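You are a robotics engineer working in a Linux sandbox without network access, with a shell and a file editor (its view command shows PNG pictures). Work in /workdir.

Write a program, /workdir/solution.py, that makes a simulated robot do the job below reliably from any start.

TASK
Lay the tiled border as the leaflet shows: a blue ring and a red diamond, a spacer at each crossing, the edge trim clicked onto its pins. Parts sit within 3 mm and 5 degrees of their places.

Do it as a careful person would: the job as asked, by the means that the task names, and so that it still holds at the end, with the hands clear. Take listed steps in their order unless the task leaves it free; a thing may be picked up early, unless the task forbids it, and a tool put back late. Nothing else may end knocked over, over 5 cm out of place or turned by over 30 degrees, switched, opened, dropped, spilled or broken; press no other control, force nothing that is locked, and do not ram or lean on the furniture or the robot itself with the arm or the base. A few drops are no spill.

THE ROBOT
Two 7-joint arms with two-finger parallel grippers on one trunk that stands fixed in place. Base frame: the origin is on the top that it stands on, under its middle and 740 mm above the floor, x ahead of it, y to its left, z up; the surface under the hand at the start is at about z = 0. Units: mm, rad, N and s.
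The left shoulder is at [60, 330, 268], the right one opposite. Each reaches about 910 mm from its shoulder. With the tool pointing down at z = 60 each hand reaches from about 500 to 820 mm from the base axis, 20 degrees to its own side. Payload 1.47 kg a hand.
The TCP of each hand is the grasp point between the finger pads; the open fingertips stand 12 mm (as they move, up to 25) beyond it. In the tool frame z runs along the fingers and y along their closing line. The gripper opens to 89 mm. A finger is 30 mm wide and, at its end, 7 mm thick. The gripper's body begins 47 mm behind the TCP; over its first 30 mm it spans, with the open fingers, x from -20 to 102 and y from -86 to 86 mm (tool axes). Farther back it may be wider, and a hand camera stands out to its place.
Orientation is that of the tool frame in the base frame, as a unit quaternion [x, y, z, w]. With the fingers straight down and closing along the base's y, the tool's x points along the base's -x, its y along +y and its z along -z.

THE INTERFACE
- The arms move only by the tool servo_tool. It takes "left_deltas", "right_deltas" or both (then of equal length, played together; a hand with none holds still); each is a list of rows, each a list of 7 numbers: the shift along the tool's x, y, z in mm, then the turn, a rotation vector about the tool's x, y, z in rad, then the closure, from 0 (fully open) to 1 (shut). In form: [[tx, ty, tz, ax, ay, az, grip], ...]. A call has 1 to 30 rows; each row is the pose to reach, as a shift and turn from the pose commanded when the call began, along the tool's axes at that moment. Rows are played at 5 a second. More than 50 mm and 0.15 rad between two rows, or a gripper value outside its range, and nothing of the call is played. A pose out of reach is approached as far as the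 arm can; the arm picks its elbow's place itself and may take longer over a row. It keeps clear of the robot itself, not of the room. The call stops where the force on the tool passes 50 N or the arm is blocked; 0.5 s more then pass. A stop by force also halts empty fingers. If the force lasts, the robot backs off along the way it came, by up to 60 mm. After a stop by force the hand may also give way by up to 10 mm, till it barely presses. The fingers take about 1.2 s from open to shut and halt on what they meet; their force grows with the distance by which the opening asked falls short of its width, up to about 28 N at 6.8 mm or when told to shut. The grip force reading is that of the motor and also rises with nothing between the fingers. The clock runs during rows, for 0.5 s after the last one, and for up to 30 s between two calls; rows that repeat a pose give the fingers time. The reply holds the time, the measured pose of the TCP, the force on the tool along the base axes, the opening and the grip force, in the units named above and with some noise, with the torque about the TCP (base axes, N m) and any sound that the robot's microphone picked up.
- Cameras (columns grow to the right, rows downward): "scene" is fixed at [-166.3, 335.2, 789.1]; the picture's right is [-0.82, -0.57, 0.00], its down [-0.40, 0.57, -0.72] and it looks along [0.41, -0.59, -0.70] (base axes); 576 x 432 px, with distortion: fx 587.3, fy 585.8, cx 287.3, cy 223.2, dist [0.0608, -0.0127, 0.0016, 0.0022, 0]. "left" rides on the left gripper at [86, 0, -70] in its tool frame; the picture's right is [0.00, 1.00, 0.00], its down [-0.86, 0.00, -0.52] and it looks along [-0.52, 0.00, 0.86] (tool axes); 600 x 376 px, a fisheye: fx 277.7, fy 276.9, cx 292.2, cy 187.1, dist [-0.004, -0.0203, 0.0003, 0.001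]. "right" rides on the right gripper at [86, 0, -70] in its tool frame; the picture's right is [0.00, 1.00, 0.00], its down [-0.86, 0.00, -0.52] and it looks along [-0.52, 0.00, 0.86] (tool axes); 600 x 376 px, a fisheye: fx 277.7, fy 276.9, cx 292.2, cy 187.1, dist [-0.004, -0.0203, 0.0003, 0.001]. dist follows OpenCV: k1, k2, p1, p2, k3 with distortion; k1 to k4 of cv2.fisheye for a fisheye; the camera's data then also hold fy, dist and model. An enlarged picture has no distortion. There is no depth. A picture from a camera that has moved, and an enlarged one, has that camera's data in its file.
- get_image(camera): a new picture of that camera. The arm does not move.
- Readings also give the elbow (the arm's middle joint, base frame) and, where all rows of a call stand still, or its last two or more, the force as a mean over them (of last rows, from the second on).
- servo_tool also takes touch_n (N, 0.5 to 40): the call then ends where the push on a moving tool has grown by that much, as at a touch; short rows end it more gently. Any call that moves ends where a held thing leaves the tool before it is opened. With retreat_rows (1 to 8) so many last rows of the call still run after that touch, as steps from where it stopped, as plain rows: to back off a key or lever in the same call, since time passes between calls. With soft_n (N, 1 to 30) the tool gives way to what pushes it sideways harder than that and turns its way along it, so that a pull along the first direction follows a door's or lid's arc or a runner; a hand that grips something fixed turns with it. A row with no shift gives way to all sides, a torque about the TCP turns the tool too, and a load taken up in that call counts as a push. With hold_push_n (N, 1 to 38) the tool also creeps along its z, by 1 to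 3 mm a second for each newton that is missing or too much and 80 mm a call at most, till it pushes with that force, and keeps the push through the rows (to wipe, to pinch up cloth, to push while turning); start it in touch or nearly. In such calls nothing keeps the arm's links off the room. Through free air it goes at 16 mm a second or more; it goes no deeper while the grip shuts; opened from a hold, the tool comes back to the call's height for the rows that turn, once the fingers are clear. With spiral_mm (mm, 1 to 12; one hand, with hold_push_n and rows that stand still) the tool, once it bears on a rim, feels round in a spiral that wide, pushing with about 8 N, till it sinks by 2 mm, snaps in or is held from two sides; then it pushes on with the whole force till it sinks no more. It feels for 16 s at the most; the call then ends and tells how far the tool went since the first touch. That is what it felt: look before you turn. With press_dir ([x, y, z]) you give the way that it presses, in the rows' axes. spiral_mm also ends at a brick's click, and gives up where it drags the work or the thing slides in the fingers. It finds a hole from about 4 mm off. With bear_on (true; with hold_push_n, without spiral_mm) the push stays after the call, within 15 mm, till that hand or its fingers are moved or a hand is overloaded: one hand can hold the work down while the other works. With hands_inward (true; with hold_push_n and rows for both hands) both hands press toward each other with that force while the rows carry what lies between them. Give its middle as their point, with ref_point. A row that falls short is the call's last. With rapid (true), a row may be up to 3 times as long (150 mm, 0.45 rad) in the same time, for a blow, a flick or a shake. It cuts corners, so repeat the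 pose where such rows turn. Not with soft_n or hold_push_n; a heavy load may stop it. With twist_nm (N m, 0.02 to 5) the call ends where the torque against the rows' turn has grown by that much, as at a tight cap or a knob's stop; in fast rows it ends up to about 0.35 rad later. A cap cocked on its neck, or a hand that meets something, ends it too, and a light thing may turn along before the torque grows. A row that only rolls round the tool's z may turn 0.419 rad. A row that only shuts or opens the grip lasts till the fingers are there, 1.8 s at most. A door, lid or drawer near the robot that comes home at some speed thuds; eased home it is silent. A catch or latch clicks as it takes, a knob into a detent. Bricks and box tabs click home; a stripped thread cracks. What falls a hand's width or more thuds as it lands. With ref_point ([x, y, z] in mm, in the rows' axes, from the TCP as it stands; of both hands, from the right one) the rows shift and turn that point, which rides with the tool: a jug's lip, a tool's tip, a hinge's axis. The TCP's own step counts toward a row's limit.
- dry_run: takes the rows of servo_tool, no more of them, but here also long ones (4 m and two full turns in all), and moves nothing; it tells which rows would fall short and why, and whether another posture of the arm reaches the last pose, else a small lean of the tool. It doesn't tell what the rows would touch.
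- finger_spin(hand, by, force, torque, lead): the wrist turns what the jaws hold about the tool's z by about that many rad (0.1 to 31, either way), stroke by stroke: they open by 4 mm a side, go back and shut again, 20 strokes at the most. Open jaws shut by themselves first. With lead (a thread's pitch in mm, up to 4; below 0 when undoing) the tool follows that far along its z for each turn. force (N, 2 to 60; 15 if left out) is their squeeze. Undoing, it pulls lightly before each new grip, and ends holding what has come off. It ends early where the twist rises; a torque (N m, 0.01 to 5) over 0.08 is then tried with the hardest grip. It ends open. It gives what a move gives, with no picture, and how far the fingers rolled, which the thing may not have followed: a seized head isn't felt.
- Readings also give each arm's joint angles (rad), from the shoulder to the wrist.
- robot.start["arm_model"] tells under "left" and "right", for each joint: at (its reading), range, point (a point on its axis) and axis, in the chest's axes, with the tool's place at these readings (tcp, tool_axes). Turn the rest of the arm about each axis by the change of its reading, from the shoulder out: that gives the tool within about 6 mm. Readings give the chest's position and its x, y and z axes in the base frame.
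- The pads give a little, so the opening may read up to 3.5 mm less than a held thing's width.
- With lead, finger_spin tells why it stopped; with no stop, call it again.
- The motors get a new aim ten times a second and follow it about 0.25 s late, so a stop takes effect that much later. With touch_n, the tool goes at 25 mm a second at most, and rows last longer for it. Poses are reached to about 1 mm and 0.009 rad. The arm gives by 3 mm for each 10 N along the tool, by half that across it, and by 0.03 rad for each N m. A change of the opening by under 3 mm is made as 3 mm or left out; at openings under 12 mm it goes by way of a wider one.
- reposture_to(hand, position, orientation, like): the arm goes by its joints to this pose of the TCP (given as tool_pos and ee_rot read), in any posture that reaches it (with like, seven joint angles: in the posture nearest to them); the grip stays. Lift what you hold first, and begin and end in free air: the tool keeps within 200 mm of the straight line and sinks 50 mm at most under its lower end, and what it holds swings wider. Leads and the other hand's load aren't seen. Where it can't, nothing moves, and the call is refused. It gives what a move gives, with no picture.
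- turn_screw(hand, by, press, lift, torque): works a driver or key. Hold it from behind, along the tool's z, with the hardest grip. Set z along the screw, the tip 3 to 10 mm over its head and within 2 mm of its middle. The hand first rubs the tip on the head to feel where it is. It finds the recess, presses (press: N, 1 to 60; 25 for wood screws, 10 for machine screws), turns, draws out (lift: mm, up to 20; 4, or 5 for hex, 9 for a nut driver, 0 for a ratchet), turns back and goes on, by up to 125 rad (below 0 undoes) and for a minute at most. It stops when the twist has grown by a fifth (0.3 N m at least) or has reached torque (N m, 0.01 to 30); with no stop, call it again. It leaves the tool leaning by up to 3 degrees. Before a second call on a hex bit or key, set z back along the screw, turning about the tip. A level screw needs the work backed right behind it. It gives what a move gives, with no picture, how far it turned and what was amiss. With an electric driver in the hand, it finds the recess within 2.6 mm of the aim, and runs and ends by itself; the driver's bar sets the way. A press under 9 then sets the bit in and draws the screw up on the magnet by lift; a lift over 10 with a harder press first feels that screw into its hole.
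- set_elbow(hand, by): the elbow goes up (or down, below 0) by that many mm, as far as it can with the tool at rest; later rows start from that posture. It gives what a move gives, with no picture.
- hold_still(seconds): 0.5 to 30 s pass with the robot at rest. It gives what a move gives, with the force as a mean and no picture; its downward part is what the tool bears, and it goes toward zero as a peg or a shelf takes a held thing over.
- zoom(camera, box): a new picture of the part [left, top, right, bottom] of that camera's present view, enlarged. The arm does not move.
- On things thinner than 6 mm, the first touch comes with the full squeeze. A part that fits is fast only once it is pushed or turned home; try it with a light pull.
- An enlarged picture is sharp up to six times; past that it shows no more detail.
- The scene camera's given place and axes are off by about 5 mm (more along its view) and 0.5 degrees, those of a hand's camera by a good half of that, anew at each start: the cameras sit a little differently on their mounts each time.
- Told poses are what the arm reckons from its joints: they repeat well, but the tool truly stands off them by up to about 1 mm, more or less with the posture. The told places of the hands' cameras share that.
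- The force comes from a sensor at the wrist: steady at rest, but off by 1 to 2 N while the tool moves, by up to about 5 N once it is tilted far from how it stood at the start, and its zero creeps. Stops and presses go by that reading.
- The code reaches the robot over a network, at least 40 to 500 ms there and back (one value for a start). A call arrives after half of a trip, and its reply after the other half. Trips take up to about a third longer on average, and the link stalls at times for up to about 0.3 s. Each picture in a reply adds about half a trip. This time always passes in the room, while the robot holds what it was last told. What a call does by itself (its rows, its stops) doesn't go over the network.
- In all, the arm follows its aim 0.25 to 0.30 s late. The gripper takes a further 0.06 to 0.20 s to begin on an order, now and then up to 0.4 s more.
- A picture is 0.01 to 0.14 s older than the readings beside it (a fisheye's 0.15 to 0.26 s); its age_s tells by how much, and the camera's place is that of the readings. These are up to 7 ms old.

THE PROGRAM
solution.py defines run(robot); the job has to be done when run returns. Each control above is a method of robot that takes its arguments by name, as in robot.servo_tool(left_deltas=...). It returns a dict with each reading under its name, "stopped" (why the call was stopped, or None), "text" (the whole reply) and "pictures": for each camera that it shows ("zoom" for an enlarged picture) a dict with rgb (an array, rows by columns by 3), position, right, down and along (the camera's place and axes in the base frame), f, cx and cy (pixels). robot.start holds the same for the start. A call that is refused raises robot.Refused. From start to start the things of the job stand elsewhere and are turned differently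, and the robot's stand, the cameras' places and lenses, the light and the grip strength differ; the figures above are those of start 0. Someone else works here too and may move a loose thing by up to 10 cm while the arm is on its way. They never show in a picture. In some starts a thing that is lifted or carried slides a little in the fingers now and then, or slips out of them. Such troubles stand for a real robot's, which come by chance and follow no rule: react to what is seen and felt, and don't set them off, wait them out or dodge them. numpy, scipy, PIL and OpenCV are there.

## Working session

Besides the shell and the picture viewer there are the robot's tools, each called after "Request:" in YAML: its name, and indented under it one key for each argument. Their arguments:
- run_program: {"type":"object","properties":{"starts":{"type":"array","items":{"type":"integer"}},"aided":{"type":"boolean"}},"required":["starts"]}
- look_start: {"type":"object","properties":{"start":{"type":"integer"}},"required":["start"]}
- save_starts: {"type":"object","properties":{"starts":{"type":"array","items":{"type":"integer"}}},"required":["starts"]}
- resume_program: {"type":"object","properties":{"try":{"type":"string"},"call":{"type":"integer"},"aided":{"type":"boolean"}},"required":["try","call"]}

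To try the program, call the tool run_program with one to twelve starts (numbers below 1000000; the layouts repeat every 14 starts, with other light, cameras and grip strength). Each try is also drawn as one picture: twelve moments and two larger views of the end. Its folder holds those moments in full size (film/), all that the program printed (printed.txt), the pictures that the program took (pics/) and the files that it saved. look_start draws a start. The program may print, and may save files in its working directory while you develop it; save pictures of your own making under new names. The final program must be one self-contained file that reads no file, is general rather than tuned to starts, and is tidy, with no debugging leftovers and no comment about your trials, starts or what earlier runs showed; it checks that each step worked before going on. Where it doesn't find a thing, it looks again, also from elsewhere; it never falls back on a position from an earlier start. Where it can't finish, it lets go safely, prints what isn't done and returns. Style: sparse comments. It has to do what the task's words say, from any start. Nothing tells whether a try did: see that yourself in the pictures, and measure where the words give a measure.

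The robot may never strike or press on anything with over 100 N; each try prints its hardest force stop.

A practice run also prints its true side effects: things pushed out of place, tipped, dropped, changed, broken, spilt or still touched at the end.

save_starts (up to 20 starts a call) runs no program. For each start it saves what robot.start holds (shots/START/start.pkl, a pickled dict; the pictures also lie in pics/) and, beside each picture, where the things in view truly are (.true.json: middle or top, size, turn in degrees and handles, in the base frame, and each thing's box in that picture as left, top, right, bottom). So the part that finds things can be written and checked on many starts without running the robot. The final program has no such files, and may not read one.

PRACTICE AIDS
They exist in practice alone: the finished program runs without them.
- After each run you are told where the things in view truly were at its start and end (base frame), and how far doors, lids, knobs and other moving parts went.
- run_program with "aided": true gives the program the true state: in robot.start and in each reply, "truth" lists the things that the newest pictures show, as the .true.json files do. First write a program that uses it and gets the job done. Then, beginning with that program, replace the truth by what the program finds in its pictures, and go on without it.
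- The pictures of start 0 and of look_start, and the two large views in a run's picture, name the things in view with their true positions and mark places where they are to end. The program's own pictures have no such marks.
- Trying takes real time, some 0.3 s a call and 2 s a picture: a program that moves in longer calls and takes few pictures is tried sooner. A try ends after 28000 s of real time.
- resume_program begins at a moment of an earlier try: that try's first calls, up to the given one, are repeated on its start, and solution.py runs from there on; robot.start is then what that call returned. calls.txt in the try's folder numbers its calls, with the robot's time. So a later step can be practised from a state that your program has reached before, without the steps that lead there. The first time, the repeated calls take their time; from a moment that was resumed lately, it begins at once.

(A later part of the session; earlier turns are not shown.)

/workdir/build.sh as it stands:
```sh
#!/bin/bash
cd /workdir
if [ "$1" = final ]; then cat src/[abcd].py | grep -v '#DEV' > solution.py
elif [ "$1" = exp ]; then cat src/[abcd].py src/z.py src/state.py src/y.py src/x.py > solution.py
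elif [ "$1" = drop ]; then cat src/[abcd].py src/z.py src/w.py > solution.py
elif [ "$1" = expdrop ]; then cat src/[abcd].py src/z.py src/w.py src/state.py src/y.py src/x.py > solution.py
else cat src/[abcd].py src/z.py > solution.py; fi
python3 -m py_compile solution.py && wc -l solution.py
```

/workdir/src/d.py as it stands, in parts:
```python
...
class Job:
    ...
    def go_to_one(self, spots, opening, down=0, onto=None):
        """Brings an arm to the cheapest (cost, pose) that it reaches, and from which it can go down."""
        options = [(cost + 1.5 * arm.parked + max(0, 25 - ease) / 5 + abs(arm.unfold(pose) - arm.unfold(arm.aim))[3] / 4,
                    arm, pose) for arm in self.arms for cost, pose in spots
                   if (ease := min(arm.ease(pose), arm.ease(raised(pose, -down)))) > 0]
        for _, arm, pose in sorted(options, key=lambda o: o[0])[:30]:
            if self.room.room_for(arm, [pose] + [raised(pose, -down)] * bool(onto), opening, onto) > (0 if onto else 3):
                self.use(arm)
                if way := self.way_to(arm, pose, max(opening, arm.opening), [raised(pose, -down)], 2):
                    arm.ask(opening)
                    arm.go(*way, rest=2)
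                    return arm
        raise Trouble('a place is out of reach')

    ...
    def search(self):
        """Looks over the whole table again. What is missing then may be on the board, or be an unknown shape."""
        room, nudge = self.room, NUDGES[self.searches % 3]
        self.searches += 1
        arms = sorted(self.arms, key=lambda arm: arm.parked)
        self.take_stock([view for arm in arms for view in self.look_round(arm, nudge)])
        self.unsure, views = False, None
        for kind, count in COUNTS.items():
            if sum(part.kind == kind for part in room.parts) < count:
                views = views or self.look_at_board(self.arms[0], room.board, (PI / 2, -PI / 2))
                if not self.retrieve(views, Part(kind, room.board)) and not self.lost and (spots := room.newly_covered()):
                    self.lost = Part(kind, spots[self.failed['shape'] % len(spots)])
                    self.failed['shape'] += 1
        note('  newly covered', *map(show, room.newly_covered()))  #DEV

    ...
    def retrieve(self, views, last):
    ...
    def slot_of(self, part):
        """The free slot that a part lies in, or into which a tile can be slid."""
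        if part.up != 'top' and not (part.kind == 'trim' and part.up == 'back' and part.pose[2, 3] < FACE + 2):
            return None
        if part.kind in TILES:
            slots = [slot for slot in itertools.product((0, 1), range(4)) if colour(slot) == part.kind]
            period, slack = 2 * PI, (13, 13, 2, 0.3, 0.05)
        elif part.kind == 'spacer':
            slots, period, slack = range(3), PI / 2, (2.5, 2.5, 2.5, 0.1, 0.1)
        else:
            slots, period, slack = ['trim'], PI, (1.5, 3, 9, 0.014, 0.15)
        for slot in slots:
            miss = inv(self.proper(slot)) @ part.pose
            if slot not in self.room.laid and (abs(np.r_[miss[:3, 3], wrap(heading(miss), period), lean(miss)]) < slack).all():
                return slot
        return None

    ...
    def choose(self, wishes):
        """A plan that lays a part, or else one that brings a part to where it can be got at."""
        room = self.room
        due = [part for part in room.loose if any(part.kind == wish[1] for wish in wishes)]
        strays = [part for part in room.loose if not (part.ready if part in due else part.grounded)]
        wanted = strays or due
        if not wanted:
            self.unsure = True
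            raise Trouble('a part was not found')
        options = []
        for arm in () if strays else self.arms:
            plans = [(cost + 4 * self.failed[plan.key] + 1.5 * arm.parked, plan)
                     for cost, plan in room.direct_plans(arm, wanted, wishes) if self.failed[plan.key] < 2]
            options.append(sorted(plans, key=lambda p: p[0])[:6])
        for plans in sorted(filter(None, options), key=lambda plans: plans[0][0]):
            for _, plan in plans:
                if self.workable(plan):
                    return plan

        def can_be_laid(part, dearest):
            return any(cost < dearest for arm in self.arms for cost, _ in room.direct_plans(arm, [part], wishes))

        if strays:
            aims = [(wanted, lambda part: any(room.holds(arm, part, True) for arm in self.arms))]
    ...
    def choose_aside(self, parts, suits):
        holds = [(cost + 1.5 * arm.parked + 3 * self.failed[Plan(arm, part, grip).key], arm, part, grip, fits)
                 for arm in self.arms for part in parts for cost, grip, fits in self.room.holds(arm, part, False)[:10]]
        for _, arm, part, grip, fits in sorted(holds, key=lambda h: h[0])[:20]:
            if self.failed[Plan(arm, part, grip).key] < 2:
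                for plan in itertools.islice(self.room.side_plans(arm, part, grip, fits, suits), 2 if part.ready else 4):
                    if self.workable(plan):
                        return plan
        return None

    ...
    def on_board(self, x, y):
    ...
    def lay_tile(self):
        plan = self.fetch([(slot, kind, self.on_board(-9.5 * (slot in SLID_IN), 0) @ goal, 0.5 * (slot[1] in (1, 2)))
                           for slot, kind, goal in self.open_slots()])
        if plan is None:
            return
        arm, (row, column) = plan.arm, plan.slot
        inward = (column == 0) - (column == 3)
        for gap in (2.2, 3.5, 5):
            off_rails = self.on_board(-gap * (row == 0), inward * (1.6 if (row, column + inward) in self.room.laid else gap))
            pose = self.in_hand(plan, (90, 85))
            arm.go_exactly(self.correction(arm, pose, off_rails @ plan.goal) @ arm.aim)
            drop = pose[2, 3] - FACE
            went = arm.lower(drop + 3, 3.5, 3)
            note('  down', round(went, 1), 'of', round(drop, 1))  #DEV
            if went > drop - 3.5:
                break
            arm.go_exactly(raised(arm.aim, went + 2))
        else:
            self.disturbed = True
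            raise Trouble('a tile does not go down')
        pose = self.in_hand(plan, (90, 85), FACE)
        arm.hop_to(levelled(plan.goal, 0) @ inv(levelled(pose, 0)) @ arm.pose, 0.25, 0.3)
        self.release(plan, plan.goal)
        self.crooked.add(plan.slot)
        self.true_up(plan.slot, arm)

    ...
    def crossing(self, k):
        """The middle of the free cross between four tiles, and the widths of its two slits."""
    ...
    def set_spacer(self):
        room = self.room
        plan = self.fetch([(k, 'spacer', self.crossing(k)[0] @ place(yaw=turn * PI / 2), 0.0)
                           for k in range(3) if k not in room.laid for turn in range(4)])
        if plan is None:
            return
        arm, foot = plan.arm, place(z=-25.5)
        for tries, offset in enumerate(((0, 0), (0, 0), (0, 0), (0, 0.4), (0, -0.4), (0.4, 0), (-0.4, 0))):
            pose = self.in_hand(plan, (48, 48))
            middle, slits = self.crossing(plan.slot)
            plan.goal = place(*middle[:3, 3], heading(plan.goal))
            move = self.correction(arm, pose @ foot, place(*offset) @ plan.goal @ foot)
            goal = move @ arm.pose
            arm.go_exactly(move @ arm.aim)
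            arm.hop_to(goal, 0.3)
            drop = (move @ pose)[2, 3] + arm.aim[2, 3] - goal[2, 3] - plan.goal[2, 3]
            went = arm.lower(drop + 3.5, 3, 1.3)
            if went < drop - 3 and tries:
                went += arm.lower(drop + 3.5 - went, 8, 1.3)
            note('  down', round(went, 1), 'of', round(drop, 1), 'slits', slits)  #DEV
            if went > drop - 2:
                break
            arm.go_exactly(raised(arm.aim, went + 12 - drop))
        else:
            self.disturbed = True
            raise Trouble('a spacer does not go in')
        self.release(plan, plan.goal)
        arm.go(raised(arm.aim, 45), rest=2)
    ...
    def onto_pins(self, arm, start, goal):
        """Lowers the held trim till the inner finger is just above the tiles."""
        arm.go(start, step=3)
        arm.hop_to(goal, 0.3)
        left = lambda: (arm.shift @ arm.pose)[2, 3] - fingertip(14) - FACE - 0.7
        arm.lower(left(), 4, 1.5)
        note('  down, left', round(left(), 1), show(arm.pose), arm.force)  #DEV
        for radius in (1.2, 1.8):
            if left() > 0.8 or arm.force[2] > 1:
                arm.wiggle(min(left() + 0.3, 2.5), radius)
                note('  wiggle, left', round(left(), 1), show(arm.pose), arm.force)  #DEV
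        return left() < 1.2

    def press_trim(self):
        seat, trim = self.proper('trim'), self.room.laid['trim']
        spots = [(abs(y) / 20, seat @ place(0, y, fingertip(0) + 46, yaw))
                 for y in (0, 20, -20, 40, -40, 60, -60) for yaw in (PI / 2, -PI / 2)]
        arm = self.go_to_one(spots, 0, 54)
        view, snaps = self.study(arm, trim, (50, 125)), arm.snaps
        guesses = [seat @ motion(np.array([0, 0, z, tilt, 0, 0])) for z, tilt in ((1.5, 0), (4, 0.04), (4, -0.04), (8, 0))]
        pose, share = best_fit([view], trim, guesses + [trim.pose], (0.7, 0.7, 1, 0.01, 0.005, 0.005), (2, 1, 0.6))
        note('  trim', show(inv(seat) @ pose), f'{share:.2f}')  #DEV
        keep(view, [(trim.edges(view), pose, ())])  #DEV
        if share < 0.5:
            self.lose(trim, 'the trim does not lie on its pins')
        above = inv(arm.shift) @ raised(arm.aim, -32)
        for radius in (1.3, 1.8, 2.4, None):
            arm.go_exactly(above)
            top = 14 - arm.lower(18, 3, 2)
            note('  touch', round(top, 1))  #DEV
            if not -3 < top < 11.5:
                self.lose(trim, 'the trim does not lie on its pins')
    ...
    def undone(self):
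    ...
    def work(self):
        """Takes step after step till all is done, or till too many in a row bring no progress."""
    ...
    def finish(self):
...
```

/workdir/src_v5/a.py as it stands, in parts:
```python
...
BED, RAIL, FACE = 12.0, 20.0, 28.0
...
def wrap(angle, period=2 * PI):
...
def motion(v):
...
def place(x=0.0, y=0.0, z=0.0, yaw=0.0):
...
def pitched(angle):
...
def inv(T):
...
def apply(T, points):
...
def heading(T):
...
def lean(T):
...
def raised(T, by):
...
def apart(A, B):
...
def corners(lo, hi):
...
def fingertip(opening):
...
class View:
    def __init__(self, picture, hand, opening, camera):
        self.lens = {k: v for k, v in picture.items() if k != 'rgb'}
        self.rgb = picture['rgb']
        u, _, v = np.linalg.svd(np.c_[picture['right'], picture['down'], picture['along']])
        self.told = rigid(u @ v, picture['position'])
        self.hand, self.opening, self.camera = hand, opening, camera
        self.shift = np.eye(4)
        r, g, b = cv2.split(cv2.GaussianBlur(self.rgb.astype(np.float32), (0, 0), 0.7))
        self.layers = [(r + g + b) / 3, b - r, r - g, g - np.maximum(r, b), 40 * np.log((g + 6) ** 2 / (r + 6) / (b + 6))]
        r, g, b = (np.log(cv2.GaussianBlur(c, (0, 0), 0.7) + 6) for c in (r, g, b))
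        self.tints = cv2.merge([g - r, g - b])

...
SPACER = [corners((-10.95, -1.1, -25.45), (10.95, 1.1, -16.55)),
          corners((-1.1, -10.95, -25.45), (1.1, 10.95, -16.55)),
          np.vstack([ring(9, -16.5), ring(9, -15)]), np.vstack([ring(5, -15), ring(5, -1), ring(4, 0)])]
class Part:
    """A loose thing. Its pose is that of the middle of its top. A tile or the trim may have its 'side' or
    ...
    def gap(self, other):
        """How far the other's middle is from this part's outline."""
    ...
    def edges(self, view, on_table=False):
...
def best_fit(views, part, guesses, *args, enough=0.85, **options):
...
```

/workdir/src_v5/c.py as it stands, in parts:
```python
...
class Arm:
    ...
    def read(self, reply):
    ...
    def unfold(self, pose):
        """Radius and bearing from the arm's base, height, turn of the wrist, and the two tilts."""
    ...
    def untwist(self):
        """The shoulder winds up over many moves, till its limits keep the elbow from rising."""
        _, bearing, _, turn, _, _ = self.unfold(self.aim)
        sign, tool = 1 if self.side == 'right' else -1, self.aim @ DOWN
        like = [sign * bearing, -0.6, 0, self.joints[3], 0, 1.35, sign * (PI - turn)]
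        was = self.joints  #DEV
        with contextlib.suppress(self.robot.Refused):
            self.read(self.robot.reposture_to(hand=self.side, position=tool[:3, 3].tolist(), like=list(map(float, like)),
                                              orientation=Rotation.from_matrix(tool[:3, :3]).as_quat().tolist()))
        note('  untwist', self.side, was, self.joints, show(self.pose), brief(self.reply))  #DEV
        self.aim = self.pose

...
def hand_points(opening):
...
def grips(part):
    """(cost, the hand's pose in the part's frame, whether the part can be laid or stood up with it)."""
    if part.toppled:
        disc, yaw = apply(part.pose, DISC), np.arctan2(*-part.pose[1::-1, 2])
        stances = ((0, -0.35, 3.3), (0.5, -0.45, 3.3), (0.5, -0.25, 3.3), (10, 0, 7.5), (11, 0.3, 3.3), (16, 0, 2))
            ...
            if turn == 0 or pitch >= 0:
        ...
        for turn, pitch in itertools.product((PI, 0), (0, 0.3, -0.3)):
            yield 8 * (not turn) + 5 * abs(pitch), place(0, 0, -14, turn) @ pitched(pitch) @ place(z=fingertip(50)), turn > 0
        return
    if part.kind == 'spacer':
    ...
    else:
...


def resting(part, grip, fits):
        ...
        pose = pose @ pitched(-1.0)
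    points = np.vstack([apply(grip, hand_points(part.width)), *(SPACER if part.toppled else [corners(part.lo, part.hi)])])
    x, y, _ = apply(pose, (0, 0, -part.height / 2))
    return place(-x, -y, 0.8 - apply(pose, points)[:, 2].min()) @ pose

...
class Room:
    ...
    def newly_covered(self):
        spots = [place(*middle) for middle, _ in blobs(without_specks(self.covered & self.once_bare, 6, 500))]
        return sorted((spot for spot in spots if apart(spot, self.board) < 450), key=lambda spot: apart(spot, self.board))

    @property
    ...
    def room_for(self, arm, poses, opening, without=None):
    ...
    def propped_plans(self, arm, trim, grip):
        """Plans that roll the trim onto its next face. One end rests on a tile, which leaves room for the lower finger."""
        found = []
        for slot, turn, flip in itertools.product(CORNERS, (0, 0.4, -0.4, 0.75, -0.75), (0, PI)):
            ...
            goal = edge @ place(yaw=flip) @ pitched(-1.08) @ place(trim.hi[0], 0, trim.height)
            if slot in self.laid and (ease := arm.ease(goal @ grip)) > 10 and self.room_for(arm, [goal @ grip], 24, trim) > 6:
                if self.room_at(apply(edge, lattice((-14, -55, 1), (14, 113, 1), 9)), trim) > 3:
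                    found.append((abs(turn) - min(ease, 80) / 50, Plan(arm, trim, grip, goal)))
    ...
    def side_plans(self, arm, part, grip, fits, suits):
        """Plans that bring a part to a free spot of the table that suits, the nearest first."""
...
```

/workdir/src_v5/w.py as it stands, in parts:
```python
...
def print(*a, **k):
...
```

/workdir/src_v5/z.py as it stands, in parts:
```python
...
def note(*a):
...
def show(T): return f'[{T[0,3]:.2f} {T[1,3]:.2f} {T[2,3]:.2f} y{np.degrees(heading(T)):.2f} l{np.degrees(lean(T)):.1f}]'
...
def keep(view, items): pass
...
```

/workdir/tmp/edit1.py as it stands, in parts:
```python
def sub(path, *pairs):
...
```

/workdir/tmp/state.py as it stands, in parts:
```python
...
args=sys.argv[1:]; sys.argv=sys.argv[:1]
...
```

```bash
cd /workdir && python3 - <<'EOF'
exec(open('/workdir/tmp/edit1.py').read())
sub('src/a.py',
("""        self.layers = [(r + g + b) / 3, b - r, r - g, g - np.maximum(r, b), 40 * np.log((g + 6) ** 2 / (r + 6) / (b + 6))]
""","""        self.layers = [(r + g + b) / 3, b - r, r - g, g - np.maximum(r, b),
                       40 * np.log((g + 6) ** 2 / (r + 6) / (b + 6))]
"""))
sub('src/c.py',
("""        was = self.joints  #DEV
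        with contextlib.suppress(self.robot.Refused):
            self.read(self.robot.reposture_to(hand=self.side, position=tool[:3, 3].tolist(), like=list(map(float, like)),
                                              orientation=Rotation.from_matrix(tool[:3, :3]).as_quat().tolist()))
""","""        was = self.joints  #DEV
        with contextlib.suppress(self.robot.Refused):
            self.read(self.robot.reposture_to(hand=self.side, position=tool[:3, 3].tolist(),
                                              orientation=Rotation.from_matrix(tool[:3, :3]).as_quat().tolist(),
                                              like=[float(angle) for angle in like]))
"""),
("""            yield 8 * (not turn) + 5 * abs(pitch), place(0, 0, -14, turn) @ pitched(pitch) @ place(z=fingertip(50)), turn > 0
""","""            grip = place(0, 0, -14, turn) @ pitched(pitch) @ place(z=fingertip(50))
            yield 8 * (not turn) + 5 * abs(pitch), grip, turn > 0
"""),
("""    points = np.vstack([apply(grip, hand_points(part.width)), *(SPACER if part.toppled else [corners(part.lo, part.hi)])])
""","""    shape = SPACER if part.toppled else [corners(part.lo, part.hi)]
    points = np.vstack([apply(grip, hand_points(part.width)), *shape])
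"""),
("""        return sorted((spot for spot in spots if apart(spot, self.board) < 450), key=lambda spot: apart(spot, self.board))
""","""        gap = functools.partial(apart, self.board)
        return sorted((spot for spot in spots if gap(spot) < 450), key=gap)
"""),
("""        \"\"\"Plans that roll the trim onto its next face. One end rests on a tile, which leaves room for the lower finger.\"\"\"
""","""        \"\"\"Plans that roll the trim onto its next face. One end rests on a tile, to give the lower finger room.\"\"\"
"""),
("""            if slot in self.laid and (ease := arm.ease(goal @ grip)) > 10 and self.room_for(arm, [goal @ grip], 24, trim) > 6:
""","""            ease = arm.ease(goal @ grip)
            if slot in self.laid and ease > 10 and self.room_for(arm, [goal @ grip], 24, trim) > 6:
"""))
sub('src/d.py',
("""        options = [(cost + 1.5 * arm.parked + max(0, 25 - ease) / 5 + abs(arm.unfold(pose) - arm.unfold(arm.aim))[3] / 4,
                    arm, pose) for arm in self.arms for cost, pose in spots
                   if (ease := min(arm.ease(pose), arm.ease(raised(pose, -down)))) > 0]
""","""        options = []
        for arm, (cost, pose) in itertools.product(self.arms, spots):
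            ease = min(arm.ease(pose), arm.ease(raised(pose, -down)))
            turn = abs(arm.unfold(pose) - arm.unfold(arm.aim))[3]
            if ease > 0:
                options.append((cost + 1.5 * arm.parked + max(0, 25 - ease) / 5 + turn / 4, arm, pose))
"""),
("""                if not self.retrieve(views, Part(kind, room.board)) and not self.lost and (spots := room.newly_covered()):
""","""                found = self.retrieve(views, Part(kind, room.board))
                if not found and not self.lost and (spots := room.newly_covered()):
"""),
("""            if slot not in self.room.laid and (abs(np.r_[miss[:3, 3], wrap(heading(miss), period), lean(miss)]) < slack).all():
""","""            off = np.r_[miss[:3, 3], wrap(heading(miss), period), lean(miss)]
            if slot not in self.room.laid and (abs(off) < slack).all():
"""),
("""                for plan in itertools.islice(self.room.side_plans(arm, part, grip, fits, suits), 2 if part.ready else 4):
""","""                plans = self.room.side_plans(arm, part, grip, fits, suits)
                for plan in itertools.islice(plans, 2 if part.ready else 4):
"""),
("""            off_rails = self.on_board(-gap * (row == 0), inward * (1.6 if (row, column + inward) in self.room.laid else gap))
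""","""            sideways = 1.6 if (row, column + inward) in self.room.laid else gap
            off_rails = self.on_board(-gap * (row == 0), inward * sideways)
"""),
("""        guesses = [seat @ motion(np.array([0, 0, z, tilt, 0, 0])) for z, tilt in ((1.5, 0), (4, 0.04), (4, -0.04), (8, 0))]
""","""        guesses = [seat @ motion(np.array([0, 0, z, tilt, 0, 0]))
                   for z, tilt in ((1.5, 0), (4, 0.04), (4, -0.04), (8, 0))]
"""),
("""        left = lambda: (arm.shift @ arm.pose)[2, 3] - fingertip(14) - FACE - 0.7
""",""),
("""        \"\"\"Lowers the held trim till the inner finger is just above the tiles.\"\"\"
""","""        \"\"\"Lowers the held trim till the inner finger is just above the tiles.\"\"\"
        def left():
            return (arm.shift @ arm.pose)[2, 3] - fingertip(14) - FACE - 0.7

"""))
EOF
./build.sh final; awk 'length>120' solution.py; python3 - <<'EOF'
# unused names / leftovers
import ast,re,collections
src=open('/workdir/solution.py').read(); tree=ast.parse(src)
names=collections.Counter(re.findall(r'[A-Za-z_]\w*',src))
for n in ast.walk(tree):
    if isinstance(n,(ast.FunctionDef,ast.ClassDef)) and names[n.name]<2: print('unused def',n.name)
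    if isinstance(n,ast.Attribute) and isinstance(n.ctx,ast.Store) and names[n.attr]<2: print('unused attr',n.attr)
    if isinstance(n,ast.FunctionDef):
        st={x.id for x in ast.walk(n) if isinstance(x,ast.Name) and isinstance(x.ctx,ast.Store)}
        ld={x.id for x in ast.walk(n) if isinstance(x,ast.Name) and isinstance(x.ctx,ast.Load)}
        for v in st-ld-{'_'}: print('unused local',n.name,v)
        for a in n.args.args:
            if a.arg not in ld and a.arg!='self': print('unused arg',n.name,a.arg)
for n in tree.body:
    if isinstance(n,ast.Assign):
        for x in ast.walk(n):
            if isinstance(x,ast.Name) and isinstance(x.ctx,ast.Store) and names[x.id]<2: print('unused const',x.id)
for w in ('note','show','keep','brief','traceback','pickle','open'): print(w,len(re.findall(r'\b'+w+r'\(',src)),end='; ')
EOF
```

```text
1940 solution.py
unused def run
unused local set_spacer slits
unused local press_trim pose
note 0; show 0; keep 0; brief 0; traceback 0; pickle 0; open 0; 
```

```bash
cd /workdir && python3 - <<'EOF'
exec(open('/workdir/tmp/edit1.py').read())
sub('src/d.py',
("            middle, slits = self.crossing(plan.slot)\n","            middle, _ = self.crossing(plan.slot)\n"),
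("'slits', slits)  #DEV","'slits', self.crossing(plan.slot)[1])  #DEV"),
("        pose, share = best_fit([view], trim, guesses + [trim.pose]","        _, share = best_fit([view], trim, guesses + [trim.pose]"),
("        note('  trim', show(inv(seat) @ pose), f'{share:.2f}')  #DEV\n        keep(view, [(trim.edges(view), pose, ())])  #DEV\n","        note('  trim', show(inv(seat) @ _), f'{share:.2f}')  #DEV\n"))
EOF
grep -E "^133[0-9] " runs/041_start67/log.txt | cut -c1-140; time python3 tmp/state.py 041_start67 1337 2>&1 | tail -3
```

```text
1330   touch 0.4
1331   press 18 [248.50 -230.50 52.40 y-89.84 l0.2] [-0.8 -2.  18.7] 
1332   press 28 [248.40 -230.50 52.40 y-89.84 l0.3] [-2.2  0.7 27.4] 
1333   press 38 [248.20 -230.50 52.30 y-89.84 l0.8] [ 1.1 -3.1 36.7] 
1334   press None [248.20 -230.40 52.30 y-89.84 l0.7] [-3.1 -5.  46.8] 
1335   cut right [240.00 -235.80 52.40 y-89.84 l0.5] aim [248.20 -230.40 52.30 y-89.84 l0.7] [-0.1, -0.5, 1.4] 
1335   eased [240.00 -235.80 52.40 y-89.84 l0.5] [-0.1 -0.5  1.4]
1337 TROUBLE the trim does not click 
041_start67 1337 t 1961.1 laid 12 loose [] carrying None lost None
real	4m11.704s
user	4m25.185s
sys	0m6.519s
```

```bash
cd /workdir && cp src/x.py tmp/x_standard.py && cat > src/x.py <<'EOF'


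def experiment(job):
    job.failed['press'] = 1
    job.work()
    job.finish()
    print(job.undone())
EOF
./build.sh exp
```

```text
2044 solution.py
```

Request:
resume_program:
  try: "041_start67"
  call: 1337

```text
start 67: the program ran to its end; ended at 2242 s after 183 calls; force stops 1, the hardest at 50 N; side effects: none; picture: runs/042_start67/film.png
truly, at the start (base frame, mm): blue cement tile middle [396.0, -33.0, 8.0], turned -20.0 degrees; blue cement tile middle [324.0, -539.0, 8.0], turned -101.0 degrees; blue cement tile middle [276.0, 85.0, 8.0], turned 90.0 degrees; blue cement tile middle [189.0, -425.0, 8.0], turned 158.0 degrees; red cement tile middle [399.0, -465.0, 8.0], turned 89.0 degrees; red cement tile middle [274.0, -11.0, 8.0], turned 161.0 degrees; red cement tile middle [269.0, -456.0, 8.0], turned -4.0 degrees; red cement tile middle [407.0, 65.0, 8.0], turned -99.0 degrees; green cross spacer middle [151.0, -71.0, 13.0], turned -106.0 degrees; green cross spacer middle [101.0, -38.0, 13.0], turned -49.0 degrees; green cross spacer middle [164.0, -1.0, 13.0], turned -72.0 degrees; front edge trim middle [170.0, -235.0, 8.0], turned -92.0 degrees; leaflet middle [571.0, -302.0, 133.0], turned -90.0 degrees; chrome cover dome middle [275.0, 190.0, 12.0], turned -90.0 degrees; red handwheel middle [360.0, 230.0, 11.0], turned -90.0 degrees
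truly, at the end (base frame, mm): blue cement tile middle [332.0, -150.0, 20.0], turned -180.0 degrees; blue cement tile middle [332.0, -203.0, 20.0], turned 90.0 degrees; blue cement tile middle [279.0, -150.0, 20.0], turned -90.0 degrees; blue cement tile middle [279.0, -203.0, 20.0], turned 0.0 degrees; red cement tile middle [332.0, -310.0, 20.0], turned 90.0 degrees; red cement tile middle [332.0, -257.0, 20.0], turned 180.0 degrees; red cement tile middle [279.0, -257.0, 20.0], turned -90.0 degrees; red cement tile middle [279.0, -310.0, 20.0], turned 0.0 degrees; green cross spacer middle [306.0, -177.0, 32.0], turned 0.0 degrees; green cross spacer middle [306.0, -284.0, 32.0], turned -90.0 degrees; green cross spacer middle [306.0, -230.0, 32.0], turned -90.0 degrees; front edge trim middle [246.0, -230.0, 20.0], turned 90.0 degrees; red handwheel middle [360.0, 230.0, 11.0], turned -90.0 degrees; chrome cover dome middle [275.0, 190.0, 12.0], turned -90.0 degrees
Setback: the trim has to be laid anew
[]
```

```bash
cd /workdir && cp tmp/x_standard.py src/x.py && ./build.sh final && cp solution.py tmp/final_v6.py && rm -rf src_v6 && cp -r src src_v6
```

```text
1940 solution.py
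```

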